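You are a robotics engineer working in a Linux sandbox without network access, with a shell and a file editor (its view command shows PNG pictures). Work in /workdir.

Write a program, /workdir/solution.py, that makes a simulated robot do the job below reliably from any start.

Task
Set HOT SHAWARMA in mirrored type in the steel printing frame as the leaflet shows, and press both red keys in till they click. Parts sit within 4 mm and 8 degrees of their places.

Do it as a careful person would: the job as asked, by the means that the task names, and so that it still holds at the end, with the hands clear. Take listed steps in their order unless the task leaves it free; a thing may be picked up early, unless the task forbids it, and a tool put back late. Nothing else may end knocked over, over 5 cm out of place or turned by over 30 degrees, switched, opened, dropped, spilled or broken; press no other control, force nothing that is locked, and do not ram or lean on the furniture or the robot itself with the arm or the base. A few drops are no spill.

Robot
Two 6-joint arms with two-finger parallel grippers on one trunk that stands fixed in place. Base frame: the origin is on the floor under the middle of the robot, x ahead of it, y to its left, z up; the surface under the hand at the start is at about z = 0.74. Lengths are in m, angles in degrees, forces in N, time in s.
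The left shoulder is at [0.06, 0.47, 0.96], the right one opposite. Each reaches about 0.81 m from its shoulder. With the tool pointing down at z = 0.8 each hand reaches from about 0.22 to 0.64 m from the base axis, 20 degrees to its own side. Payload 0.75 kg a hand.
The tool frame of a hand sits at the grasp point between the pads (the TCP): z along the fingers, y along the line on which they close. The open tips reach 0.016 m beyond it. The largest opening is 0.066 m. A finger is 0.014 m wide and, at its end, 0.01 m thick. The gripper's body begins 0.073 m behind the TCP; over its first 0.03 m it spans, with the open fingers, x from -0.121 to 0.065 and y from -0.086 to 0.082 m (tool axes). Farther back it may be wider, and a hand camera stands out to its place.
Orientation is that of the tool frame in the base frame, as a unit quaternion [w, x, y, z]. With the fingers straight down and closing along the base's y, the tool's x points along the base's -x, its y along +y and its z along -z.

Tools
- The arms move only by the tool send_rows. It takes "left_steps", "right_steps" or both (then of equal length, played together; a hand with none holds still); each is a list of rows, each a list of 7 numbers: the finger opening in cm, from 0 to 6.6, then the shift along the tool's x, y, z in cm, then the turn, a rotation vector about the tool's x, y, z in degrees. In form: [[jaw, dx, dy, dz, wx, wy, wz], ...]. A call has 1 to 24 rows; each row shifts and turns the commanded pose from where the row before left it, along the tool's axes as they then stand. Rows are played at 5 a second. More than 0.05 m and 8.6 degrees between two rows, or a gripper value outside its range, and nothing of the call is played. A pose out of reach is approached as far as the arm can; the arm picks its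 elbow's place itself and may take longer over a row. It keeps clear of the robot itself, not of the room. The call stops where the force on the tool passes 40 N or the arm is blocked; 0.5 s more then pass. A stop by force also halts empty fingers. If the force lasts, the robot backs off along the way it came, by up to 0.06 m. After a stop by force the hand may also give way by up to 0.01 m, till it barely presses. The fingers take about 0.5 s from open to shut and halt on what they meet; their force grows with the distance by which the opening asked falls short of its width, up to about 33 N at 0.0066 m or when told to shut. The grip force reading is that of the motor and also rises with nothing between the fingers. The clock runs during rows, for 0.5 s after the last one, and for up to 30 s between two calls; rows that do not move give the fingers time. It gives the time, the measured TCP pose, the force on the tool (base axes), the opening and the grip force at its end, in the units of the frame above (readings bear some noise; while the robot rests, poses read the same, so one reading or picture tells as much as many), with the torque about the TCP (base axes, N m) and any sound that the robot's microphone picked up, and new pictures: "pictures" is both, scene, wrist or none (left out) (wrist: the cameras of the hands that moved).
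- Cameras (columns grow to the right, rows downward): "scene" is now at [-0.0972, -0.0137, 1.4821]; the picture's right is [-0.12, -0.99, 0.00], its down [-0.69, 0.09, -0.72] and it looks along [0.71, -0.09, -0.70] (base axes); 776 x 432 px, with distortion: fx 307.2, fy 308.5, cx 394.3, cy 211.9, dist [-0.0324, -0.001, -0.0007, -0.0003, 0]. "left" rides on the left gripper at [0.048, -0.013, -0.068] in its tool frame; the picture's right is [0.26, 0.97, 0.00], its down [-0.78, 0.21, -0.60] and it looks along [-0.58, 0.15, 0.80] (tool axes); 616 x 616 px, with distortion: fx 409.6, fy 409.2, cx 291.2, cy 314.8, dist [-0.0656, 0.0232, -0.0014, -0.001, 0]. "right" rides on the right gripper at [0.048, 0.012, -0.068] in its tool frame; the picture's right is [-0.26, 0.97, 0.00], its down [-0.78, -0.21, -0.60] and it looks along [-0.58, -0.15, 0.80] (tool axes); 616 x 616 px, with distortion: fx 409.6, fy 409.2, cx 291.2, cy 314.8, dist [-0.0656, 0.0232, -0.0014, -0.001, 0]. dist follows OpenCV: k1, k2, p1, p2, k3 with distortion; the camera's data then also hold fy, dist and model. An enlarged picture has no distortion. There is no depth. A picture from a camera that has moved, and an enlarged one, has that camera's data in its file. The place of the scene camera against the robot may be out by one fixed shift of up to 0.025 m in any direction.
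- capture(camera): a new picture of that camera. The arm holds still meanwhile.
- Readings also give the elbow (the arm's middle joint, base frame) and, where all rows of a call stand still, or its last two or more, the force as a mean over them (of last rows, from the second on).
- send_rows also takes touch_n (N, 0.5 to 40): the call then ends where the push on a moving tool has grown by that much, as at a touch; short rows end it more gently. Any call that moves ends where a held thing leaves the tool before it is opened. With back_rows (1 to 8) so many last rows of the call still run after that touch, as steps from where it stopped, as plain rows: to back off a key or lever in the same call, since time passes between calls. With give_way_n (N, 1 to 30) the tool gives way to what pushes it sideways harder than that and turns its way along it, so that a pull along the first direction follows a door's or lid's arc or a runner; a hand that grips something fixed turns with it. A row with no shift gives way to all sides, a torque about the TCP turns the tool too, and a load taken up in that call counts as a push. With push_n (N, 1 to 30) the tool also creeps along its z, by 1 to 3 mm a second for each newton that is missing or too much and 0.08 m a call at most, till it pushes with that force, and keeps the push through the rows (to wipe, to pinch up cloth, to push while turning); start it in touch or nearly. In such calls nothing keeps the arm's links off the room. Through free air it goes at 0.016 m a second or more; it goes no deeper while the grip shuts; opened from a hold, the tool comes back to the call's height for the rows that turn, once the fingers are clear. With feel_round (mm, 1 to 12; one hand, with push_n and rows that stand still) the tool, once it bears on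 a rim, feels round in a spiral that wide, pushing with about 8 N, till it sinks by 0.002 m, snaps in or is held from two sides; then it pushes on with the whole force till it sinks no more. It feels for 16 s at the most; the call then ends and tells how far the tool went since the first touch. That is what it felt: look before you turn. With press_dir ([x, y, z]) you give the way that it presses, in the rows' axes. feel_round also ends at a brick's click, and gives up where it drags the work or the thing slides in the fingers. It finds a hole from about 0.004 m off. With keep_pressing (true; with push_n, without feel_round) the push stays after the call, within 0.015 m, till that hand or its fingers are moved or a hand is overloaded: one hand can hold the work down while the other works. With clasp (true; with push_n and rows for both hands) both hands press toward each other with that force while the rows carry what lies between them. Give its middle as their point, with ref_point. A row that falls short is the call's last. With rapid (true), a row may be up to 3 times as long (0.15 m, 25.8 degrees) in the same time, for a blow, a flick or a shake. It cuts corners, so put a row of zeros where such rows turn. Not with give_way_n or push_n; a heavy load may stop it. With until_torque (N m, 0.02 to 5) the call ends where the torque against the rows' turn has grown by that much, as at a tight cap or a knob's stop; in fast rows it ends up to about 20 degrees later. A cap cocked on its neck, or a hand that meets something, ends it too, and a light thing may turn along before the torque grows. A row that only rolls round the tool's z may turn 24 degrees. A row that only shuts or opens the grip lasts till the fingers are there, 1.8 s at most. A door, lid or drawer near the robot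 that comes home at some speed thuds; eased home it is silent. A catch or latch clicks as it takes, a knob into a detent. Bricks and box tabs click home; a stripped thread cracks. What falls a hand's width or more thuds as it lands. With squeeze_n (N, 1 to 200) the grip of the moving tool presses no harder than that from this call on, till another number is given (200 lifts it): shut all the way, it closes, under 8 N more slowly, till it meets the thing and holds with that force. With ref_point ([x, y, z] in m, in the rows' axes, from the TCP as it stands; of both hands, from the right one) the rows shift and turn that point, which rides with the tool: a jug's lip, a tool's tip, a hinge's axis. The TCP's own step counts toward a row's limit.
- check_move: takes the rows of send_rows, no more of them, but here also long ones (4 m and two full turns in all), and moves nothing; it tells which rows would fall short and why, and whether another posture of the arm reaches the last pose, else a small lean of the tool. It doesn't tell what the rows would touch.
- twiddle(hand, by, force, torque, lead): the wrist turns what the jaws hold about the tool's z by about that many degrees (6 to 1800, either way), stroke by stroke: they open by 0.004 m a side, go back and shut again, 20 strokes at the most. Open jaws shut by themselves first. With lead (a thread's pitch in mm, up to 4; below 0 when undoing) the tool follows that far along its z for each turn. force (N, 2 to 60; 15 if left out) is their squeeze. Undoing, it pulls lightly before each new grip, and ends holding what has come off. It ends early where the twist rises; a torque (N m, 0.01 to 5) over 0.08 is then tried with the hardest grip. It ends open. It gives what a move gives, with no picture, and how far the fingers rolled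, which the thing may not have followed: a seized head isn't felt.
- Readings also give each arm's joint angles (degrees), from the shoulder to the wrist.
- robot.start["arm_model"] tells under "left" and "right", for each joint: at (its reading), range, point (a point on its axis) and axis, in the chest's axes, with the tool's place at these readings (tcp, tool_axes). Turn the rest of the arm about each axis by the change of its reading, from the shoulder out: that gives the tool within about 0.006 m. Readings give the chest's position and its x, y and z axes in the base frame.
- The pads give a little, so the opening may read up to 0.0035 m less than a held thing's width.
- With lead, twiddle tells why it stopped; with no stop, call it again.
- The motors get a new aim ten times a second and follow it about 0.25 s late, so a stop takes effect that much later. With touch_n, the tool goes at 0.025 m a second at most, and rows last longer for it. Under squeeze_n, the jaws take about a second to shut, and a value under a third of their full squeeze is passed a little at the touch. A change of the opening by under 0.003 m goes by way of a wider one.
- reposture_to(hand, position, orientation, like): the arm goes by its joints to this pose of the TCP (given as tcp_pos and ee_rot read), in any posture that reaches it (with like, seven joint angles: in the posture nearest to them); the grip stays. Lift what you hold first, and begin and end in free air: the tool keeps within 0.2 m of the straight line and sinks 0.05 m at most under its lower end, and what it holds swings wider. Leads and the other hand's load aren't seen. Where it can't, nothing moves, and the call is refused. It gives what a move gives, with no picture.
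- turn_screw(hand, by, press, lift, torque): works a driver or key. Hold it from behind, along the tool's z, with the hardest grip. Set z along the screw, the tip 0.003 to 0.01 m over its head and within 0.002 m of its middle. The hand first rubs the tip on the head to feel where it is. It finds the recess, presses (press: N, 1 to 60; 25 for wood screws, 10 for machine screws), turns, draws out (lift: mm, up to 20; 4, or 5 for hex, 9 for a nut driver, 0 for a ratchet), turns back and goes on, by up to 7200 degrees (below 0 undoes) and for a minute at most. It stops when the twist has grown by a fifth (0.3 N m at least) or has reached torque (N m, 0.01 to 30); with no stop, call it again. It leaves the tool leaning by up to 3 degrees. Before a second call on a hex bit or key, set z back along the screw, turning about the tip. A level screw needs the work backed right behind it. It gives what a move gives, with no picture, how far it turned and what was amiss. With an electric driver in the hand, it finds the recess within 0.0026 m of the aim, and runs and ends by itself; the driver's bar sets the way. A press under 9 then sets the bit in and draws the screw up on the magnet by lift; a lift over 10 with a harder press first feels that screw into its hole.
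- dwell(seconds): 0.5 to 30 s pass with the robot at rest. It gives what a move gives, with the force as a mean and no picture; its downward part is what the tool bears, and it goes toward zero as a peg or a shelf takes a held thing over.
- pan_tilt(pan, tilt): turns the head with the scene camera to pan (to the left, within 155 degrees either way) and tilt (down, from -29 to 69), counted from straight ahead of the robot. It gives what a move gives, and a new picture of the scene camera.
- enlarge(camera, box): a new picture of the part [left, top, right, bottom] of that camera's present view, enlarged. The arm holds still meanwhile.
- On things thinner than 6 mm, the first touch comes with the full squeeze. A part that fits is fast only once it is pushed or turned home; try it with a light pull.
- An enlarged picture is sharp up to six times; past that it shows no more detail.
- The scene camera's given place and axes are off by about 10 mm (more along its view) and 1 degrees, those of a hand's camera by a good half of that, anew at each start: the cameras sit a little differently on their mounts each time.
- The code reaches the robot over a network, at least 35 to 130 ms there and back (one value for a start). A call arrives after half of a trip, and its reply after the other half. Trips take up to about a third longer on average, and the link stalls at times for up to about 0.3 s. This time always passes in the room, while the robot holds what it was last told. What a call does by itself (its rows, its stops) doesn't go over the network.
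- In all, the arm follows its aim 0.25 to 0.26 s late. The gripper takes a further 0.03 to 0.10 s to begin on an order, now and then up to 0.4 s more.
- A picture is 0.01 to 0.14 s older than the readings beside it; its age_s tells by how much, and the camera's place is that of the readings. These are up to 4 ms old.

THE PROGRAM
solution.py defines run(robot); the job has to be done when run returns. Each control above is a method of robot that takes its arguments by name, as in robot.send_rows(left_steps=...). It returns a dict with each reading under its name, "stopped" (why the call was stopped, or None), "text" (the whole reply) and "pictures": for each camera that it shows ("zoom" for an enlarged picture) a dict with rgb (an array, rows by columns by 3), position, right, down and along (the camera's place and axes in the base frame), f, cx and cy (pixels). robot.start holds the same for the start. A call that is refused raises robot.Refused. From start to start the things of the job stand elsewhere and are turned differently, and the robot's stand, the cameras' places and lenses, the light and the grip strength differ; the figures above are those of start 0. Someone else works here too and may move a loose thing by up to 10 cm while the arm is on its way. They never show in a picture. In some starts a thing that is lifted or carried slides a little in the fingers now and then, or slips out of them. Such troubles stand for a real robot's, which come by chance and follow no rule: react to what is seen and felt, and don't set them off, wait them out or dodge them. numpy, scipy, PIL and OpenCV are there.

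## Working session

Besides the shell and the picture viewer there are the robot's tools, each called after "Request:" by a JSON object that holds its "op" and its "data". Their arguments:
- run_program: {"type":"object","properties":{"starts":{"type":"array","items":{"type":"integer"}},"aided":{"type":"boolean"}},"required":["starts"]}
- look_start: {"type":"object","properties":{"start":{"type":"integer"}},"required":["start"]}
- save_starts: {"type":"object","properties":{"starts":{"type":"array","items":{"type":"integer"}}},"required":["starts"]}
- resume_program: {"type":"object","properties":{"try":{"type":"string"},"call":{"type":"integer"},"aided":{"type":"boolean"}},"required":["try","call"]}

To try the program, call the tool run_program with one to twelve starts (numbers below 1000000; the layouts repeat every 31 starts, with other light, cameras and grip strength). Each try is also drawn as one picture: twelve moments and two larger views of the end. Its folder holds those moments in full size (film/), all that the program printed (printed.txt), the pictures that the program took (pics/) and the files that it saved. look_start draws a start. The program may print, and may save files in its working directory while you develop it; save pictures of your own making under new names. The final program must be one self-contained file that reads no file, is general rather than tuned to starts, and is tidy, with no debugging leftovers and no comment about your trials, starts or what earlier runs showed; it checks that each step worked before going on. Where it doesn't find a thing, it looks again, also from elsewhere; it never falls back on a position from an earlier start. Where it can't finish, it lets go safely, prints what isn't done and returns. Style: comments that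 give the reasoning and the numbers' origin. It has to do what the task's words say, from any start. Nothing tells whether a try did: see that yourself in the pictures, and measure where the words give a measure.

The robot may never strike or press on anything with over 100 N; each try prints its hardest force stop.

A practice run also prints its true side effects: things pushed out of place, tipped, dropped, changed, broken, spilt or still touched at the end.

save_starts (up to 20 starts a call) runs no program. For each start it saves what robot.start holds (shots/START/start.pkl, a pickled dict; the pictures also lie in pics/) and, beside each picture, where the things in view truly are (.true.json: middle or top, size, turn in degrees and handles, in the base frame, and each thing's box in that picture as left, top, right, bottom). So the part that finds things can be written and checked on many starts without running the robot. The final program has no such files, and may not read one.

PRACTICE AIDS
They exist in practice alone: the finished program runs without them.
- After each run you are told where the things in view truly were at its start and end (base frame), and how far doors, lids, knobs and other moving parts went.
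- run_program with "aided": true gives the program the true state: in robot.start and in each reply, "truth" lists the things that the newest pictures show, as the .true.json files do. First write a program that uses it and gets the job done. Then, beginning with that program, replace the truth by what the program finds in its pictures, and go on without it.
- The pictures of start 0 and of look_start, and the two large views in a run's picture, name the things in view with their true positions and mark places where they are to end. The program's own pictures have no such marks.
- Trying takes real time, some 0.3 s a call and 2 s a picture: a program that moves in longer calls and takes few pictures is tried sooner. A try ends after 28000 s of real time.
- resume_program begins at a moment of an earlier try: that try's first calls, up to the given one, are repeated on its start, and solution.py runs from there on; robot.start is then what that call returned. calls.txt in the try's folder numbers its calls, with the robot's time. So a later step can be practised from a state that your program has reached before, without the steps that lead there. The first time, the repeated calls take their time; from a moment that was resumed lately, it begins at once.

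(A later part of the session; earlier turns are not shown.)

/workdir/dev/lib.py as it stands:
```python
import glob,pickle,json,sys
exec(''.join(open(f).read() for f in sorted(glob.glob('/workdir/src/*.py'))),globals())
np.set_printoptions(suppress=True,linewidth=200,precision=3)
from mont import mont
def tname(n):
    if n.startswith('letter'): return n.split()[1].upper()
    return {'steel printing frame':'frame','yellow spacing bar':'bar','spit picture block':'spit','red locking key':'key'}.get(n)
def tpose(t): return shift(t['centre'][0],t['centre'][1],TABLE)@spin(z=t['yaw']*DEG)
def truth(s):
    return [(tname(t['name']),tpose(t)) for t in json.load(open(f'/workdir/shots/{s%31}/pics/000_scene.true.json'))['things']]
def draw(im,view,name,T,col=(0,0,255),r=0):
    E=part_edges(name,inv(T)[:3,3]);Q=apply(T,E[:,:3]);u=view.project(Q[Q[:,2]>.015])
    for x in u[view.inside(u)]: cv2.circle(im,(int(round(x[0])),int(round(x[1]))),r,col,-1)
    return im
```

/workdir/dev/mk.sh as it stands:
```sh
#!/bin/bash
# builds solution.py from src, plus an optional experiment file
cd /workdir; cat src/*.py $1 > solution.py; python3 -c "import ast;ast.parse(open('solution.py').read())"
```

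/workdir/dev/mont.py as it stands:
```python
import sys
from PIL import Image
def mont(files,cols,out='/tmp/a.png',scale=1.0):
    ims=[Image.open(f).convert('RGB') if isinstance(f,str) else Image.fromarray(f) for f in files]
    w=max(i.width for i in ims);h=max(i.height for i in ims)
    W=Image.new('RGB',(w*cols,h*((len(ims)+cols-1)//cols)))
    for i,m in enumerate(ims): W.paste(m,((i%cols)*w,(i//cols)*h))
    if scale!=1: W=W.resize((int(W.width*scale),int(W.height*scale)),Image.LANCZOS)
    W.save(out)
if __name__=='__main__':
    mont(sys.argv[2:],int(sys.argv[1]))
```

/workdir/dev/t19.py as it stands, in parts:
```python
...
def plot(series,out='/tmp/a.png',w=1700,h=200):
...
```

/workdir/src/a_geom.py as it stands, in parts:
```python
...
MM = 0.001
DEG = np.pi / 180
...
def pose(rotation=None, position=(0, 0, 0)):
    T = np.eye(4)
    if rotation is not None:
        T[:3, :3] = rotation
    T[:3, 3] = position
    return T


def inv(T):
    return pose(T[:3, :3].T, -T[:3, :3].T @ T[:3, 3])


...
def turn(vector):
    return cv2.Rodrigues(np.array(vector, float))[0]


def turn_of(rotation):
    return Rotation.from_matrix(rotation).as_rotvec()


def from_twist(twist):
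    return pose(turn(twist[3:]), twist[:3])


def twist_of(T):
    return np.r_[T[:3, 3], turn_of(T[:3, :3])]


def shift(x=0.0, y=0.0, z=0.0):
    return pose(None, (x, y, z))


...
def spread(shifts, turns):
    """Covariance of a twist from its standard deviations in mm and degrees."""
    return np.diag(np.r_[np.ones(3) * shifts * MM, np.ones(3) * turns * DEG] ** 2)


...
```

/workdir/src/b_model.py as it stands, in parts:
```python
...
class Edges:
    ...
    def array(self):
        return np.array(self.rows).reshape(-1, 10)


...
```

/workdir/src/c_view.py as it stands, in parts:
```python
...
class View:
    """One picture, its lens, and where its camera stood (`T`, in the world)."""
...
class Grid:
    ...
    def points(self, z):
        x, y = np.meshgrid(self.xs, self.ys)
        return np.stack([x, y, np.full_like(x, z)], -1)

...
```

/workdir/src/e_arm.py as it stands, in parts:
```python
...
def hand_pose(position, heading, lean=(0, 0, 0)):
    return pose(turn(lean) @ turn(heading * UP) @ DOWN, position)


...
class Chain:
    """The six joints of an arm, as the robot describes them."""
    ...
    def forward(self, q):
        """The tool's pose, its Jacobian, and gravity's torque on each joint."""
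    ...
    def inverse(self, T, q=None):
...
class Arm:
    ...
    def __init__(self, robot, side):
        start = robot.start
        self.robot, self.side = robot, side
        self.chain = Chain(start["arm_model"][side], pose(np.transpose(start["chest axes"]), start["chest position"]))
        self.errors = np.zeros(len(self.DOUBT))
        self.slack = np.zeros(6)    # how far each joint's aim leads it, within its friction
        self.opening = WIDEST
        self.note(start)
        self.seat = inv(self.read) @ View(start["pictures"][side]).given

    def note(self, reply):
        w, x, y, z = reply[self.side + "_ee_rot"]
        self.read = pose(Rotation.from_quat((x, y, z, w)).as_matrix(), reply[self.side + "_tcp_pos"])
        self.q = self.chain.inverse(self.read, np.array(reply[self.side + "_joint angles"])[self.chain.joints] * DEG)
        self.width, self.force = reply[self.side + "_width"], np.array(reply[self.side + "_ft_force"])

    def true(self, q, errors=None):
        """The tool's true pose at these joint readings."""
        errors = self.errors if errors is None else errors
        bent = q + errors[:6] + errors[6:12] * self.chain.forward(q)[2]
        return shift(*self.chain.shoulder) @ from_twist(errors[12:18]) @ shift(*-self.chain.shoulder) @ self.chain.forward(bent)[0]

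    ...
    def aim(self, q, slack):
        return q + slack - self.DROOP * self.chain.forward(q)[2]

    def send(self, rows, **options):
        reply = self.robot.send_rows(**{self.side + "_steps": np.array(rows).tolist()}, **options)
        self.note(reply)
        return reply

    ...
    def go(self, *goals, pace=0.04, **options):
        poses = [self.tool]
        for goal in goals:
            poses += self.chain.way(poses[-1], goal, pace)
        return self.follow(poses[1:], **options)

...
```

View /tmp/a.png

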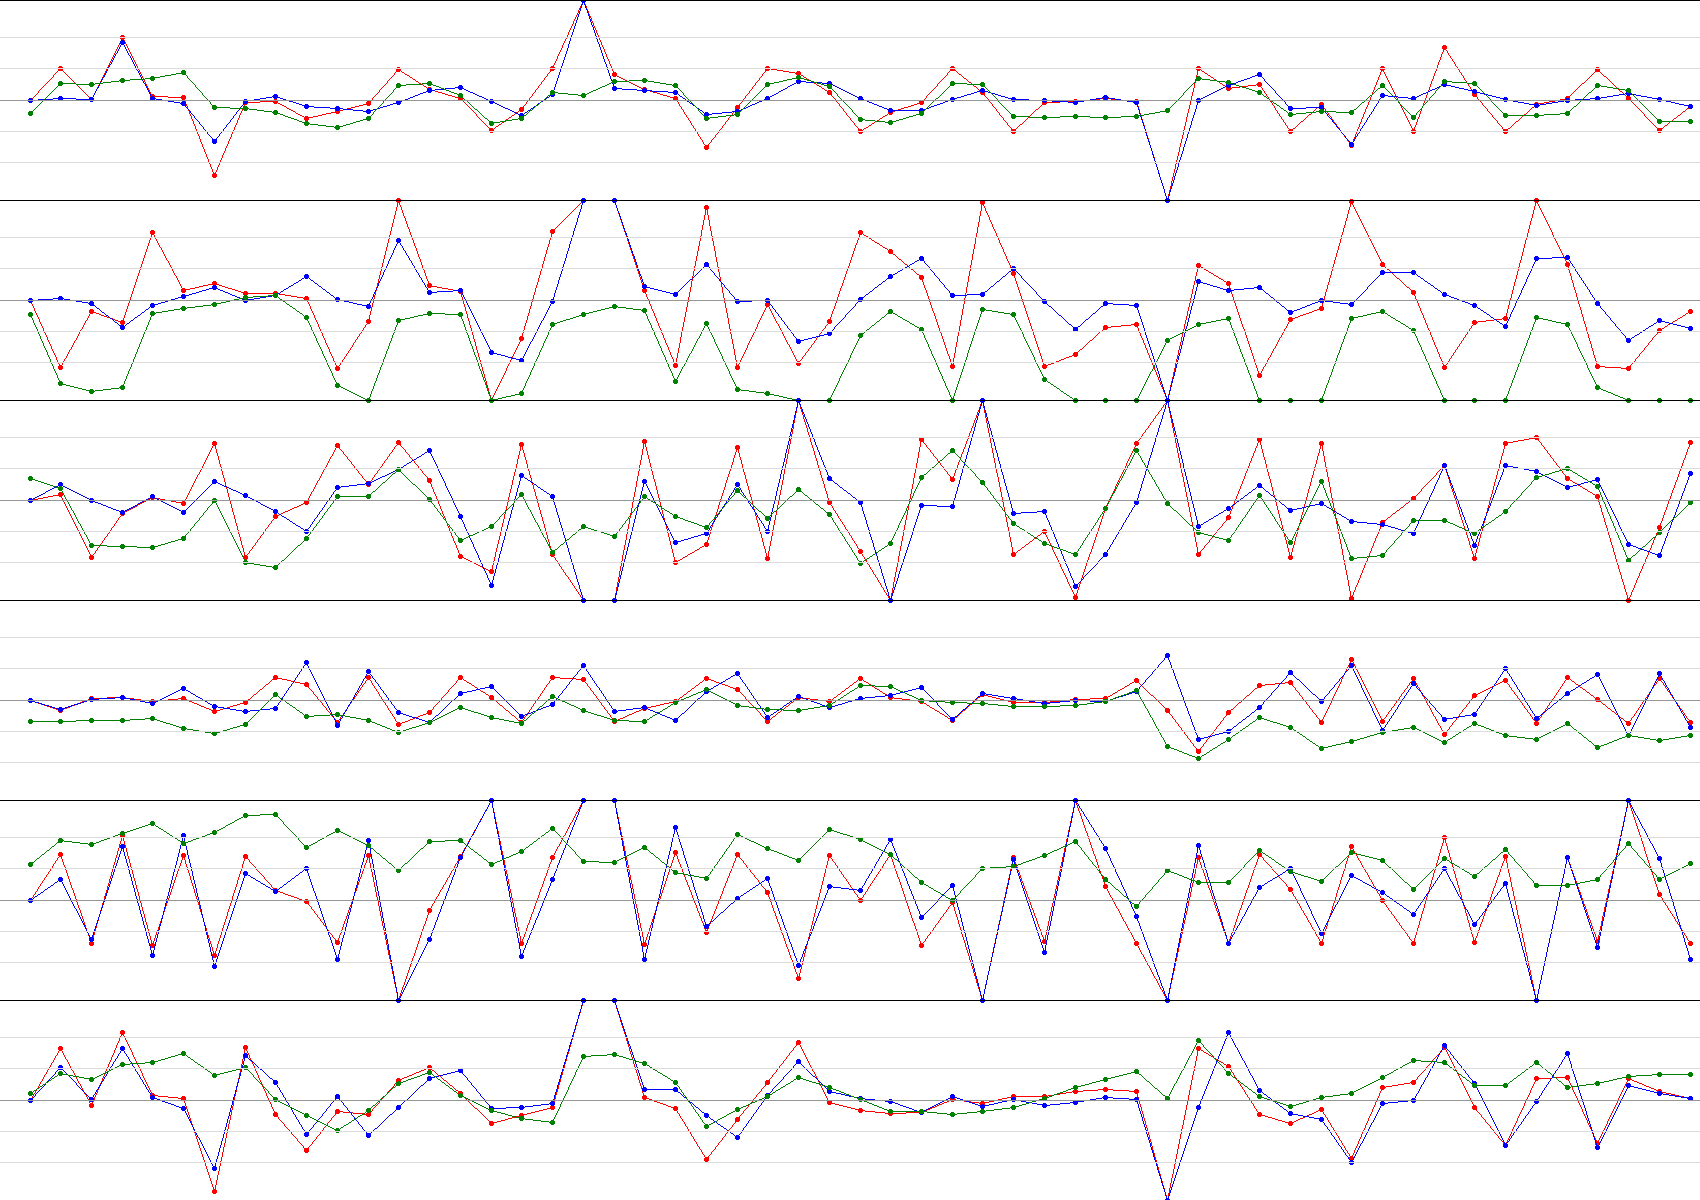

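```bash
cd /workdir; cat > dev/x2.py <<'E'

def run(robot):
    import pickle,time
    LOG=[]
    a=Arm(robot,'right');G=hand_pose((.33,-.05,.85),90*DEG);a.go(G)
    def rec(tag,rows,**o):
        r=a.send(rows,**o) if rows else robot.dwell(seconds=.5);a.note(r)
        LOG.append(dict(tag=tag,rows=np.array(rows).reshape(-1,7),q=a.q,read=a.read,F=a.force,t=r['time_s']))
    Z=[6.6,0,0,0,0,0,0]
    for i in range(4): rec('dwell',[])
    for i in range(8): rec('zero',[Z])
    for i in range(5): rec('zero5',[Z]*5)
    for ax in (2,1,3):
      for sg in (1,-1):
        for i in range(14):
            r=list(Z);r[ax]=sg*(.07 if ax<3 else .12);rec(f'ax{ax}',[r])
            if i==13: rec('dwell',[])
    for i in range(10):
        r=list(Z);r[3]=.1*(1 if i%2 else -1);rec('slow',[r]*15+[Z]*2)
    for i in range(10):
        r=list(Z);r[3]=.75*(1 if i%2 else -1);rec('fast',[r]*2+[Z]*2)
    pickle.dump((LOG,robot.start['arm_model']),open('log.pkl','wb'))
E
dev/mk.sh dev/x2.py
```

```text
(no output)
```

Request:
{"op": "run_program", "data": {"starts": [9], "aided": true}}

```text
start 9: the program ran to its end; ended at 145 s after 128 calls; force stops 0; side effects: none; picture: runs/009_start9/film.png
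truly, at the start (base frame, m): steel printing frame middle [0.31, 0.005, 0.749], turned -90.0 degrees; yellow spacing bar middle [0.347, -0.17, 0.746], turned 1.0 degrees; spit picture block middle [0.554, 0.252, 0.752], turned 62.0 degrees; letter h block middle [0.41, -0.12, 0.752], turned 128.0 degrees; letter o block middle [0.451, -0.013, 0.752], turned -64.0 degrees; letter t block middle [0.253, -0.121, 0.752], turned 92.0 degrees; spit picture block middle [0.296, 0.197, 0.752], turned -113.0 degrees; letter s block middle [0.355, 0.18, 0.752], turned -117.0 degrees; letter h block middle [0.501, -0.227, 0.752], turned -21.0 degrees; letter a block middle [0.356, 0.241, 0.752], turned -41.0 degrees; letter w block middle [0.557, -0.187, 0.752], turned -49.0 degrees; letter a block middle [0.424, -0.216, 0.752], turned 62.0 degrees; letter r block middle [0.402, -0.06, 0.752], turned -78.0 degrees; letter m block middle [0.584, 0.064, 0.752], turned -165.0 degrees; letter a block middle [0.406, 0.115, 0.752], turned 133.0 degrees; red locking key middle [0.521, 0.052, 0.75], turned -156.0 degrees
truly, at the end (base frame, m): steel printing frame middle [0.31, 0.005, 0.749], turned -90.0 degrees; yellow spacing bar middle [0.347, -0.17, 0.746], turned 1.0 degrees; spit picture block middle [0.554, 0.252, 0.752], turned 62.0 degrees; letter h block middle [0.41, -0.12, 0.752], turned 128.0 degrees; letter o block middle [0.451, -0.013, 0.752], turned -64.0 degrees; letter t block middle [0.253, -0.121, 0.752], turned 92.0 degrees; spit picture block middle [0.296, 0.197, 0.752], turned -113.0 degrees; letter s block middle [0.355, 0.18, 0.752], turned -117.0 degrees; letter h block middle [0.501, -0.227, 0.752], turned -21.0 degrees; letter a block middle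 [0.356, 0.241, 0.752], turned -41.0 degrees; letter w block middle [0.557, -0.187, 0.752], turned -49.0 degrees; letter a block middle [0.424, -0.216, 0.752], turned 62.0 degrees; letter r block middle [0.402, -0.06, 0.752], turned -78.0 degrees; letter m block middle [0.584, 0.064, 0.752], turned -165.0 degrees; letter a block middle [0.406, 0.115, 0.752], turned 133.0 degrees; red locking key middle [0.521, 0.052, 0.75], turned -156.0 degrees
```

```bash
cd /workdir/dev; cat > t20.py <<'E'
from lib import *
from t19 import plot
L,am=pickle.load(open(sorted(glob.glob('../runs/009*/log.pkl'))[0],'rb'));ch=Chain(am['right'],shift(z=.96))
C=L[0]['read'];C0=C;qc=[];qa=[];pc=[];pa=[]
for e in L:
    for r in e['rows']: C=C@from_twist(np.r_[r[1:4]/100,r[4:]*DEG])
    qc.append(ch.inverse(C,e['q']));qa.append(e['q']);pc.append(C[:3,3]);pa.append(e['read'][:3,3])
qc=(np.array(qc)-qc[0])/DEG;qa=(np.array(qa)-qa[0])/DEG;pc=(np.array(pc)-pc[0])*1000;pa=(np.array(pa)-pa[0])*1000
plot([(qc[:,j]/(2 if j in(2,4) else 1),qa[:,j]/(2 if j in(2,4) else 1),(qc-qa)[:,j]) for j in range(6)]+[(pc[:,j]/10,pa[:,j]/10,(pc-pa)[:,j]/5) for j in range(3)],h=150)
for e,p in list(zip(L,pa))[:17]+list(zip(L,pa))[-20:]: print(e['tag'],p,e['F'],e['t'])
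E
python3 t20.py
```

```text
dwell [0. 0. 0.] [ 0.  -0.2  1.1] 4.6
dwell [ 0.  -0.1 -0.2] [0.4 0.8 2.1] 5.7
dwell [ 0.  -0.3 -0.5] [ 0.  -0.2  0.7] 6.7
dwell [ 0.  -0.4 -0.9] [-0.1  1.3  0. ] 7.8
zero [ 0.  -0.5 -1. ] [-0.4  0.4  0.3] 8.5
zero [ 0.  -0.6 -1.2] [-0.4  0.6  1. ] 9.3
zero [ 0.  -0.7 -1.3] [0.  1.3 0.8] 10.0
zero [ 0.  -0.8 -1.4] [-0.9  0.2 -0.4] 10.8
zero [ 0.  -0.8 -1.6] [-0.1 -0.3  0.3] 11.6
zero [ 0.  -0.9 -1.7] [-0.1 -0.2  1. ] 12.3
zero [ 0.  -1.  -1.8] [ 0.5 -0.3  0.8] 13.1
zero [ 0.  -1.1 -1.9] [ 0.5 -0.6  0.5] 13.8
zero5 [ 0.  -1.4 -2.4] [-0.1 -0.3 -0.4] 15.4
zero5 [ 0.  -1.6 -2.6] [ 0.  -0.1  0.3] 17.0
zero5 [ 0.  -1.7 -2.8] [ 0.4 -0.2 -0.7] 18.5
zero5 [ 0.  -1.6 -2.7] [-0.5  0.2  0.2] 20.1
zero5 [ 0.  -1.7 -2.8] [-0.9  0.2  0.6] 21.6
slow [-1.2 -7.7 -1.8] [ 0.8 -0.6 -2. ] 96.1
slow [ 2.1 -2.5 -1.2] [0.5 0.8 1.3] 100.0
slow [-1.1 -7.  -0.8] [ 0.2  0.6 -1.9] 104.0
slow [ 2.3 -1.8 -1.1] [-0.3  0.4  0.1] 108.0
slow [-1.5 -7.1 -0.7] [ 0.4 -0.4 -1.1] 111.9
slow [ 2.2 -1.6 -0.4] [0.3 0.8 1.8] 115.9
slow [-1.2 -6.5 -0.1] [-0.3 -0.5 -0.6] 119.8
slow [ 1.6 -2.  -0.7] [-0.1  0.1  0. ] 123.8
slow [-1.6 -6.7  0.5] [ 0.6 -0.1 -0.6] 127.8
slow [ 1.7 -1.9 -0.3] [ 0.5 -0.3  1.3] 131.7
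fast [-1.3 -6.2  1.1] [-0.1 -0.9 -1.5] 133.1
fast [ 2.1 -0.9  0.6] [0.4 0.1 1. ] 134.4
fast [-1.4 -6.1  0.6] [ 0.8  0.1 -0.8] 135.8
fast [ 2.3 -0.9  0.3] [1.  1.3 0.8] 137.1
fast [-1.3 -6.3  0.7] [-0.6 -0.1 -1.1] 138.5
fast [ 2.2 -1.   0.3] [0.1 0.2 1.1] 139.9
fast [-1.2 -6.3  0.6] [-0.9  0.2 -1.4] 141.2
fast [ 1.6 -2.1 -0.9] [0.4 0.7 0. ] 142.6
fast [-1.2 -6.4  0.9] [-0.2 -0.2 -2.3] 143.9
fast [ 2.6 -0.6  0.5] [-0.8 -0.8  1.3] 145.3
```

View /tmp/a.png

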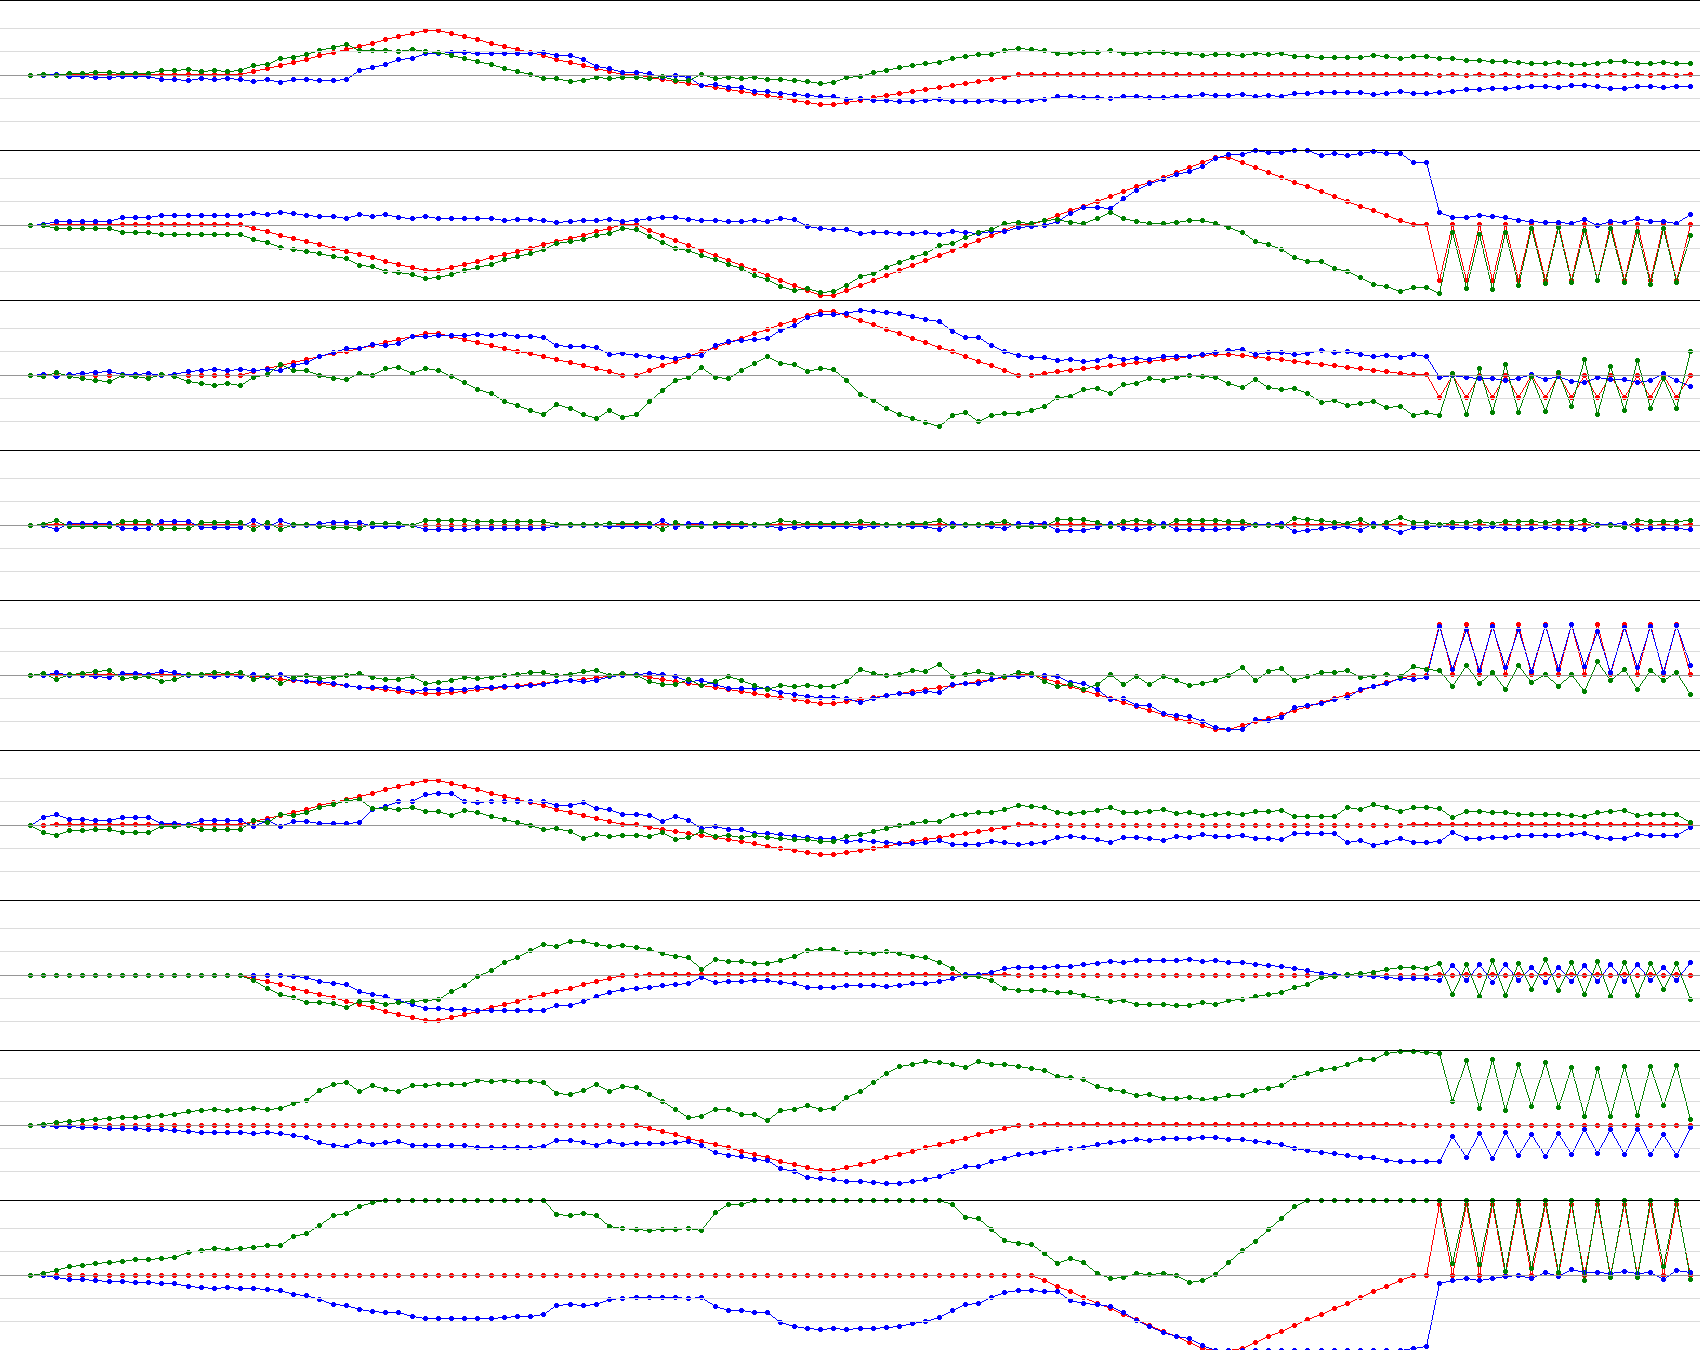

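```bash
cd /workdir/dev; cat > t21.py <<'E'
from lib import *
st=pickle.load(open(f'../runs/007_start9/start.pkl','rb'));L=pickle.load(open(f'../runs/007_start9/log.pkl','rb'))
side='right';ch=Chain(st['arm_model'][side],shift(z=.96))
def rd(r,side):
    q=r[side+'_ee_rot'];return pose(Rotation.from_quat([*q[1:],q[0]]).as_matrix(),r[side+'_tcp_pos'])
def elbow(q):
    p=ch.points[2]
    for j in (1,0): p=turn(ch.axes[j]*(q-ch.rest)[j])@(p-ch.points[j])+ch.points[j]
    return p
seat=None;R=[];Ms=[]
for e in L:
    if e['side']==side and 'pic' in e and e['tag']!='S':
        r=e['r'];q=np.array(r[side+'_joint angles'])[ch.joints]*DEG;T=rd(r,side);F=ch.forward(q)[0];V=View(e['pic']).given
        print(((F[:3,3]-T[:3,3])*1000).round(2),(turn_of(F[:3,:3]@T[:3,:3].T)/DEG).round(2),((elbow(q)-r[side+'_elbow'])*1000).round(2),round(np.linalg.norm(r[side+'_elbow']-ch.shoulder)*1000,2),(twist_of(inv(T)@V)/np.r_[[MM]*3,[DEG]*3]).round(2),(twist_of(inv(F)@V)/np.r_[[MM]*3,[DEG]*3]).round(2)[3:])
print({k:v for k,v in e['pic'].items() if k!='rgb'});print([x for x in L if x['side']=='right'][3]['r']['text'])
E
python3 t21.py
```

```text
[ 0.35 -0.5  -0.41] [-0.03  0.05  0.  ] [0.58 0.51 2.42] 303.56 [ 47.09  12.96 -68.01 -25.73 -33.38 100.81] [-25.79 -33.4  100.82]
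[ 0.08 -0.12  0.19] [ 0.04  0.02 -0.07] [ 1.43 -3.39 -1.3 ] 308.48 [ 47.68  12.65 -68.25 -25.64 -33.33 100.87] [-25.71 -33.32 100.8 ]
[0.25 0.16 0.06] [ 0.05 -0.01  0.06] [-0.09 -0.56  0.6 ] 305.69 [ 47.54  12.36 -67.63 -25.73 -33.44 100.77] [-25.67 -33.43 100.83]
[-0.22 -0.17  0.16] [-0.04  0.11 -0.09] [-1.88 -1.3   0.97] 306.16 [ 47.24  12.8  -67.87 -25.65 -33.44 100.91] [-25.76 -33.5  100.8 ]
[ 0.1  -0.34  0.47] [-0.06 -0.03 -0.09] [-2.22 -2.33 -1.32] 309.21 [ 47.72  12.62 -67.99 -25.78 -33.48 100.84] [-25.76 -33.37 100.77]
[ 0.23 -0.28 -0.58] [-0.1  -0.01 -0.04] [-1.76 -1.92 -1.45] 308.77 [ 47.17  12.72 -67.88 -25.64 -33.41 100.8 ] [-25.76 -33.45 100.75]
[ 0.44 -0.26 -0.38] [-0.01 -0.02 -0.1 ] [-0.99  1.14 -0.97] 306.32 [ 47.28  12.65 -67.51 -25.73 -33.5  100.73] [-25.8  -33.44 100.67]
[ 0.18 -0.   -0.09] [-0.04  0.02 -0.04] [-1.37  0.85 -0.89] 306.62 [ 47.24  12.41 -67.86 -25.62 -33.22 100.76] [-25.6  -33.24 100.7 ]
[-0.32  0.04  0.17] [ 0.06 -0.03 -0.05] [ 0.31  3.17 -0.05] 303.27 [ 47.76  12.96 -67.83 -25.84 -33.46 100.88] [-25.78 -33.49 100.82]
[0.13 0.22 0.06] [ 0.04  0.01 -0.04] [-2.91 -0.98 -3.71] 309.96 [ 47.17  12.31 -68.03 -25.66 -33.44 100.76] [-25.62 -33.41 100.73]
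[0.51 0.3  0.04] [-0.   -0.14  0.04] [ 2.1  -1.95  0.78] 305.2 [ 47.42  12.8  -67.76 -25.62 -33.49 100.77] [-25.62 -33.36 100.86]
[0.09 0.31 0.61] [-0.01 -0.08  0.08] [-1.54 -0.91 -0.08] 307.2 [ 47.15  12.68 -67.57 -25.71 -33.54 100.8 ] [-25.62 -33.52 100.9 ]
[ 0.11 -0.22 -0.07] [-0.07  0.05  0.02] [1.45 0.97 1.57] 303.51 [ 46.84  12.08 -67.82 -25.68 -33.26 100.66] [-25.64 -33.34 100.61]
[-0.34  0.04 -0.19] [-0.08  0.02 -0.04] [ 2.44 -1.89 -0.46] 305.65 [ 47.43  12.96 -68.29 -25.58 -33.48 100.8 ] [-25.68 -33.5  100.76]
[ 0.29 -0.15  0.5 ] [-0.01 -0.03 -0.03] [-0.49 -0.83  2.86] 304.56 [ 47.48  12.85 -68.02 -25.65 -33.4  100.82] [-25.68 -33.36 100.8 ]
[-0.06 -0.21 -0.48] [-0.    0.11 -0.06] [-0.21 -0.6   2.47] 304.56 [ 47.34  12.81 -67.92 -25.69 -33.42 100.81] [-25.69 -33.51 100.71]Traceback (most recent call last):
  File "/workdir/dev/t21.py", line 15, in <module>
    print({k:v for k,v in e['pic'].items() if k!='rgb'});print([x for x in L if x['side']=='right'][3]['r']['text'])
                          ~^^^^^^^
KeyError: 'pic'
```

```bash
cd /workdir/dev; python3 - <<'E'
import pickle
L=pickle.load(open(f'../runs/007_start9/log.pkl','rb'))
for e in [x for x in L if x['side']=='right' and 'pic' in x][:2]:
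    print({k:v for k,v in e['pic'].items() if k!='rgb'});print(e['r']['text'])
E
```

```text
{'position': array([ 0.2969, -0.0644,  0.9153]), 'right': array([0.0486, 0.9979, 0.0427]), 'down': array([ 0.6991, -0.0645,  0.7122]), 'along': array([ 0.7134, -0.0048, -0.7007]), 'f': 409.6, 'cx': 291.2, 'cy': 314.8, 'fy': 409.2, 'dist': array([-0.0656,  0.0232, -0.0014, -0.001 ,  0.    ]), 'model': 'radial', 'age_s': 0.043}
time_s: 15.2
left_tcp_pos: [0.2979, 0.5176, 1.0149]
left_ee_rot: [-0.004, -0.001, 1.0, -0.009]
left_ft_force: [0.1, -1.0, -1.6]
left_ft_torque: [0.04, -0.04, 0.03]
left_width: 0.0661
left_gripper_force: 0.1
left_joint angles: [-12.0, -20.9, 0.0, 119.9, 0.9, 81.7, -12.1]
left_elbow: [0.0101, 0.4571, 1.2606]
right_tcp_pos: [0.3556, -0.0652, 0.8556]
right_ee_rot: [0.079, -0.103, 0.991, 0.009]
right_ft_force: [-0.8, -1.8, 0.2]
right_ft_torque: [0.05, -0.02, 0.05]
right_width: 0.0659
right_gripper_force: 0.1
right_joint angles: [56.3, 31.7, 0.0, 84.3, -7.4, 57.7, 48.0]
right_elbow: [0.175, -0.2972, 1.1815]
right joints allow a turn about the tool's z of: [120.0, -220.0]
chest position: [0.0002, -0.0, 0.9602]
chest axes: [[1.0, 0.0, 0.0], [0.0, 1.0, 0.0], [0.0, 0.0, 1.0]]
head pan, tilt: [0.0, 52.0]
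{'position': array([0.2857, 0.0109, 0.8902]), 'right': array([ 0.9994, -0.0284,  0.0223]), 'down': array([-0.0361, -0.7754,  0.6304]), 'along': array([-6.000e-04, -6.309e-01, -7.759e-01]), 'f': 409.6, 'cx': 291.2, 'cy': 314.8, 'fy': 409.2, 'dist': array([-0.0656,  0.0232, -0.0014, -0.001 ,  0.    ]), 'model': 'radial', 'age_s': 0.05}
time_s: 21.0
left_tcp_pos: [0.2982, 0.5177, 1.0155]
left_ee_rot: [-0.003, -0.001, 1.0, -0.009]
left_ft_force: [0.2, -0.2, 0.4]
left_ft_torque: [0.04, 0.0, 0.0]
left_width: 0.0661
left_gripper_force: 0.2
left_joint angles: [-12.1, -20.9, 0.0, 119.8, 0.9, 81.7, -12.1]
left_elbow: [0.0101, 0.4571, 1.2606]
right_tcp_pos: [0.2857, -0.0414, 0.8242]
right_ee_rot: [0.022, 0.621, 0.784, -0.011]
right_ft_force: [0.5, 1.4, 0.7]
right_ft_torque: [-0.06, 0.0, 0.05]
right_width: 0.0659
right_gripper_force: 0.0
right_joint angles: [63.1, 36.4, 0.0, 81.9, -2.4, 63.4, 141.0]
right_elbow: [0.1608, -0.2651, 1.1674]
right joints allow a turn about the tool's z of: [30.0, -310.0]
chest position: [0.0002, -0.0, 0.9602]
chest axes: [[1.0, 0.0, 0.0], [0.0, 1.0, 0.0], [0.0, 0.0, 1.0]]
head pan, tilt: [0.0, 52.0]
```

```bash
cd /workdir; python3 - <<'E'
p='/workdir/src/e_arm.py';s=open(p).read()
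old=s[s.index('    def note(self, reply):'):s.index('    def true(self')]
new='''    def note(self, reply):
        """Takes in a reply. The joint readings are rounded, so the tool's pose is used to refine them."""
        w, x, y, z = reply[self.side + "_ee_rot"]
        q = np.array(reply[self.side + "_joint angles"])[self.chain.joints] * DEG
        T, J, _ = self.chain.forward(q)
        miss = np.r_[reply[self.side + "_tcp_pos"] - T[:3, 3], turn_of(Rotation.from_quat((x, y, z, w)).as_matrix() @ T[:3, :3].T)]
        weighted = J.T @ np.linalg.inv(spread(0.1, 0.07))
        self.q = q + np.linalg.solve(weighted @ J + np.eye(6) / (0.035 * DEG) ** 2, weighted @ miss)
        self.width, self.force = reply[self.side + "_width"], np.array(reply[self.side + "_ft_force"])

'''
s=s.replace(old,new).replace("inv(self.read) @ View","inv(self.chain.forward(self.q)[0]) @ View")
open(p,'w').write(s)
E
cat > dev/x3.py <<'E'

def run(robot):
    import pickle,time
    np.set_printoptions(suppress=True,linewidth=200,precision=2)
    LOG=[]
    for side,sg in(('right',-1),('left',1)):
        a=Arm(robot,side)
        for base in (hand_pose((.33,.2*sg,.86),sg*-90*DEG),hand_pose((.34,-.02*sg,.86),sg*90*DEG),hand_pose((.5,.03*sg,.87),sg*-45*DEG,np.array([-sg*.7,-.7,0])*25*DEG)):
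            a.go(base);c=a.aim(a.q,a.slack);H=[]
            for k,d in enumerate((2,-3,3,-3,3,-2)):
                dq=d*DEG*np.array([.5,.8,-.8,.5,.5,.7]);q0=a.q;n=2 if k<3 else 6
                rows=[]
                for i in range(n):
                    st=twist_of(inv(a.chain.forward(c)[0])@a.chain.forward(c+dq/n)[0]);c=c+dq/n;rows.append(np.r_[6.6,st[:3]*100,st[3:]/DEG])
                a.send(rows);H.append((dq-(a.q-q0))*np.sign(dq)/2/DEG)
            print(side[0],a.chain.forward(a.q)[2][1:5],np.mean(H[1:3],0),np.mean(H[3:],0),np.std(H[3:],0))
            a.slack=np.sign(dq)*a.FRICTION
        a.go(hand_pose((.3,.52*sg,1.02),0))
E
dev/mk.sh dev/x3.py
```

```text
(no output)
```

Request:
{"op": "run_program", "data": {"starts": [1,9,11], "aided": true}}

```text
start 1: the program ran to its end; ended at 88 s after 46 calls; force stops 0; side effects: none; picture: runs/010_start1/film.png
truly, at the start (base frame, m): steel printing frame middle [0.324, -0.026, 0.749], turned -89.0 degrees; yellow spacing bar middle [0.352, -0.187, 0.746], turned 15.0 degrees; spit picture block middle [0.483, 0.144, 0.752], turned 68.0 degrees; letter h block middle [0.562, -0.23, 0.752], turned 47.0 degrees; letter o block middle [0.592, -0.01, 0.752], turned -59.0 degrees; letter t block middle [0.495, -0.166, 0.752], turned -5.0 degrees; spit picture block middle [0.283, 0.162, 0.752], turned -156.0 degrees; letter s block middle [0.424, 0.112, 0.752], turned -2.0 degrees; letter h block middle [0.538, 0.008, 0.752], turned -47.0 degrees; letter a block middle [0.566, 0.131, 0.752], turned -140.0 degrees; letter w block middle [0.414, -0.042, 0.752], turned 176.0 degrees; letter a block middle [0.57, -0.138, 0.752], turned -145.0 degrees; letter r block middle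 [0.632, 0.175, 0.752], turned -175.0 degrees; letter m block middle [0.475, 0.022, 0.752], turned -89.0 degrees; letter a block middle [0.373, 0.175, 0.752], turned 71.0 degrees; red locking key middle [0.416, 0.043, 0.75], turned -31.0 degrees
truly, at the end (base frame, m): steel printing frame middle [0.324, -0.026, 0.749], turned -89.0 degrees; yellow spacing bar middle [0.352, -0.187, 0.746], turned 15.0 degrees; spit picture block middle [0.483, 0.144, 0.752], turned 68.0 degrees; letter h block middle [0.562, -0.23, 0.752], turned 47.0 degrees; letter o block middle [0.592, -0.01, 0.752], turned -59.0 degrees; letter t block middle [0.495, -0.166, 0.752], turned -5.0 degrees; spit picture block middle [0.283, 0.162, 0.752], turned -156.0 degrees; letter s block middle [0.424, 0.112, 0.752], turned -2.0 degrees; letter h block middle [0.538, 0.008, 0.752], turned -47.0 degrees; letter a block middle [0.566, 0.131, 0.752], turned -140.0 degrees; letter w block middle [0.414, -0.042, 0.752], turned 176.0 degrees; letter a block middle [0.57, -0.138, 0.752], turned -145.0 degrees; letter r block middle [0.632, 0.175, 0.752], turned -175.0 degrees; letter m block middle [0.475, 0.022, 0.752], turned -89.0 degrees; letter a block middle [0.373, 0.175, 0.752], turned 71.0 degrees; red locking key middle [0.416, 0.043, 0.75], turned -31.0 degrees
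r [ 6.46  3.23 -0.   -0.02] [0.13 0.57 0.51 0.29 0.17 0.  ] [0.17 0.62 0.55 0.27 0.26 0.09] [0.02 0.07 0.06 0.06 0.04 0.1 ]
r [10.09  3.97 -0.   -0.02] [0.13 1.07 0.83 0.15 0.33 0.35] [ 0.11  0.75  0.29  0.19 -0.05  0.08] [0.05 0.14 0.21 0.11 0.15 0.04]
r [ 9.9   4.27 -0.01  0.37] [0.12 0.94 0.63 0.14 0.25 0.24] [0.22 0.87 0.55 0.15 0.09 0.25] [0.06 0.05 0.06 0.08 0.08 0.13]
l [ 6.46  3.23 -0.   -0.02] [0.4  0.67 0.59 0.13 0.22 0.46] [0.29 0.59 0.47 0.33 0.08 0.2 ] [0.04 0.01 0.02 0.05 0.04 0.11]
l [10.1   3.97  0.   -0.02] [0.19 0.87 0.46 0.23 0.08 0.33] [0.35 0.84 0.37 0.07 0.02 0.4 ] [0.04 0.06 0.1  0.02 0.08 0.05]
l [ 9.9   4.26 -0.    0.37] [0.18 0.94 0.48 0.25 0.02 0.23] [0.28 0.87 0.5  0.28 0.1  0.17] [0.06 0.06 0.08 0.09 0.04 0.05]

start 9: the program ran to its end; ended at 87 s after 46 calls; force stops 0; side effects: none; picture: runs/010_start9/film.png
truly, at the start (base frame, m): steel printing frame middle [0.31, 0.005, 0.749], turned -90.0 degrees; yellow spacing bar middle [0.347, -0.17, 0.746], turned 1.0 degrees; spit picture block middle [0.554, 0.252, 0.752], turned 62.0 degrees; letter h block middle [0.41, -0.12, 0.752], turned 128.0 degrees; letter o block middle [0.451, -0.013, 0.752], turned -64.0 degrees; letter t block middle [0.253, -0.121, 0.752], turned 92.0 degrees; spit picture block middle [0.296, 0.197, 0.752], turned -113.0 degrees; letter s block middle [0.355, 0.18, 0.752], turned -117.0 degrees; letter h block middle [0.501, -0.227, 0.752], turned -21.0 degrees; letter a block middle [0.356, 0.241, 0.752], turned -41.0 degrees; letter w block middle [0.557, -0.187, 0.752], turned -49.0 degrees; letter a block middle [0.424, -0.216, 0.752], turned 62.0 degrees; letter r block middle [0.402, -0.06, 0.752], turned -78.0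 degrees; letter m block middle [0.584, 0.064, 0.752], turned -165.0 degrees; letter a block middle [0.406, 0.115, 0.752], turned 133.0 degrees; red locking key middle [0.521, 0.052, 0.75], turned -156.0 degrees
truly, at the end (base frame, m): steel printing frame middle [0.31, 0.005, 0.749], turned -90.0 degrees; yellow spacing bar middle [0.347, -0.17, 0.746], turned 1.0 degrees; spit picture block middle [0.554, 0.252, 0.752], turned 62.0 degrees; letter h block middle [0.41, -0.12, 0.752], turned 128.0 degrees; letter o block middle [0.451, -0.013, 0.752], turned -64.0 degrees; letter t block middle [0.253, -0.121, 0.752], turned 92.0 degrees; spit picture block middle [0.296, 0.197, 0.752], turned -113.0 degrees; letter s block middle [0.355, 0.18, 0.752], turned -117.0 degrees; letter h block middle [0.501, -0.227, 0.752], turned -21.0 degrees; letter a block middle [0.356, 0.241, 0.752], turned -41.0 degrees; letter w block middle [0.557, -0.187, 0.752], turned -49.0 degrees; letter a block middle [0.424, -0.216, 0.752], turned 62.0 degrees; letter r block middle [0.402, -0.06, 0.752], turned -78.0 degrees; letter m block middle [0.584, 0.064, 0.752], turned -165.0 degrees; letter a block middle [0.406, 0.115, 0.752], turned 133.0 degrees; red locking key middle [0.521, 0.052, 0.75], turned -156.0 degrees
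r [ 6.47  3.22  0.   -0.02] [0.27 0.59 0.45 0.11 0.1  0.43] [0.27 0.74 0.63 0.12 0.28 0.37] [0.03 0.02 0.04 0.06 0.07 0.02]
r [10.08  3.99 -0.   -0.01] [0.16 1.17 1.04 0.15 0.5  0.36] [0.17 0.89 0.61 0.22 0.2  0.31] [0.01 0.13 0.19 0.06 0.11 0.04]
r [9.94 4.21 0.   0.35] [0.16 0.91 0.59 0.13 0.26 0.3 ] [0.26 0.91 0.66 0.04 0.23 0.48] [0.11 0.07 0.08 0.14 0.09 0.2 ]
l [ 6.45  3.23  0.   -0.02] [0.29 0.72 0.62 0.1  0.24 0.39] [0.22 0.6  0.43 0.21 0.09 0.24] [0.08 0.1  0.15 0.11 0.17 0.06]
l [10.1   3.97 -0.01 -0.02] [0.1  0.82 0.38 0.24 0.15 0.31] [0.24 0.91 0.53 0.11 0.21 0.37] [0.05 0.09 0.15 0.09 0.05 0.02]
l [ 9.89  4.26 -0.    0.38] [ 0.2   0.78  0.33  0.13 -0.01  0.29] [0.24 0.85 0.5  0.13 0.18 0.31] [0.06 0.05 0.02 0.06 0.04 0.02]

start 11: the program ran to its end; ended at 90 s after 46 calls; force stops 0; side effects: none; picture: runs/010_start11/film.png
truly, at the start (base frame, m): steel printing frame middle [0.285, -0.039, 0.749], turned -89.0 degrees; yellow spacing bar middle [0.32, -0.253, 0.746], turned 2.0 degrees; spit picture block middle [0.446, -0.181, 0.752], turned 178.0 degrees; letter h block middle [0.522, -0.034, 0.752], turned -140.0 degrees; letter o block middle [0.612, 0.204, 0.752], turned -74.0 degrees; letter t block middle [0.463, -0.269, 0.752], turned 24.0 degrees; spit picture block middle [0.32, 0.177, 0.752], turned -116.0 degrees; letter s block middle [0.441, -0.054, 0.752], turned 9.0 degrees; letter h block middle [0.605, -0.04, 0.752], turned 76.0 degrees; letter a block middle [0.468, 0.0, 0.752], turned -166.0 degrees; letter w block middle [0.379, -0.083, 0.752], turned 158.0 degrees; letter a block middle [0.52, -0.235, 0.752], turned -133.0 degrees; letter r block middle [0.308, -0.183, 0.752], turned 147.0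 degrees; letter m block middle [0.405, 0.203, 0.752], turned -167.0 degrees; letter a block middle [0.377, 0.076, 0.752], turned -38.0 degrees; red locking key middle [0.412, -0.011, 0.75], turned 110.0 degrees
truly, at the end (base frame, m): steel printing frame middle [0.285, -0.039, 0.749], turned -89.0 degrees; yellow spacing bar middle [0.32, -0.253, 0.746], turned 2.0 degrees; spit picture block middle [0.446, -0.181, 0.752], turned 178.0 degrees; letter h block middle [0.522, -0.034, 0.752], turned -140.0 degrees; letter o block middle [0.612, 0.204, 0.752], turned -74.0 degrees; letter t block middle [0.463, -0.269, 0.752], turned 24.0 degrees; spit picture block middle [0.32, 0.177, 0.752], turned -116.0 degrees; letter s block middle [0.441, -0.054, 0.752], turned 9.0 degrees; letter h block middle [0.605, -0.04, 0.752], turned 76.0 degrees; letter a block middle [0.468, 0.0, 0.752], turned -166.0 degrees; letter w block middle [0.379, -0.083, 0.752], turned 158.0 degrees; letter a block middle [0.52, -0.235, 0.752], turned -133.0 degrees; letter r block middle [0.308, -0.183, 0.752], turned 147.0 degrees; letter m block middle [0.405, 0.203, 0.752], turned -167.0 degrees; letter a block middle [0.377, 0.076, 0.752], turned -38.0 degrees; red locking key middle [0.412, -0.011, 0.75], turned 110.0 degrees
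r [ 6.45  3.23 -0.   -0.02] [0.18 0.7  0.56 0.2  0.11 0.23] [0.23 0.69 0.52 0.2  0.11 0.14] [0.02 0.1  0.07 0.   0.07 0.02]
r [10.12  3.98 -0.   -0.02] [0.11 0.99 0.62 0.26 0.22 0.27] [0.27 1.02 0.67 0.21 0.25 0.33] [0.03 0.14 0.14 0.02 0.14 0.02]
r [ 9.89  4.26 -0.    0.37] [0.12 0.92 0.55 0.26 0.01 0.24] [0.24 0.79 0.41 0.31 0.02 0.14] [0.1  0.04 0.06 0.13 0.06 0.06]
l [ 6.47  3.23 -0.   -0.02] [0.42 0.64 0.47 0.06 0.15 0.23] [ 0.25  0.6   0.44  0.27  0.14 -0.01] [0.01 0.05 0.11 0.04 0.12 0.07]
l [10.09  3.98 -0.   -0.02] [0.28 1.09 0.88 0.21 0.44 0.28] [0.35 0.85 0.46 0.26 0.15 0.24] [0.03 0.03 0.12 0.04 0.09 0.  ]
l [9.94 4.22 0.   0.36] [0.35 1.02 0.67 0.04 0.23 0.51] [0.3  0.89 0.52 0.23 0.14 0.27] [0.05 0.04 0.03 0.1  0.02 0.13]
```

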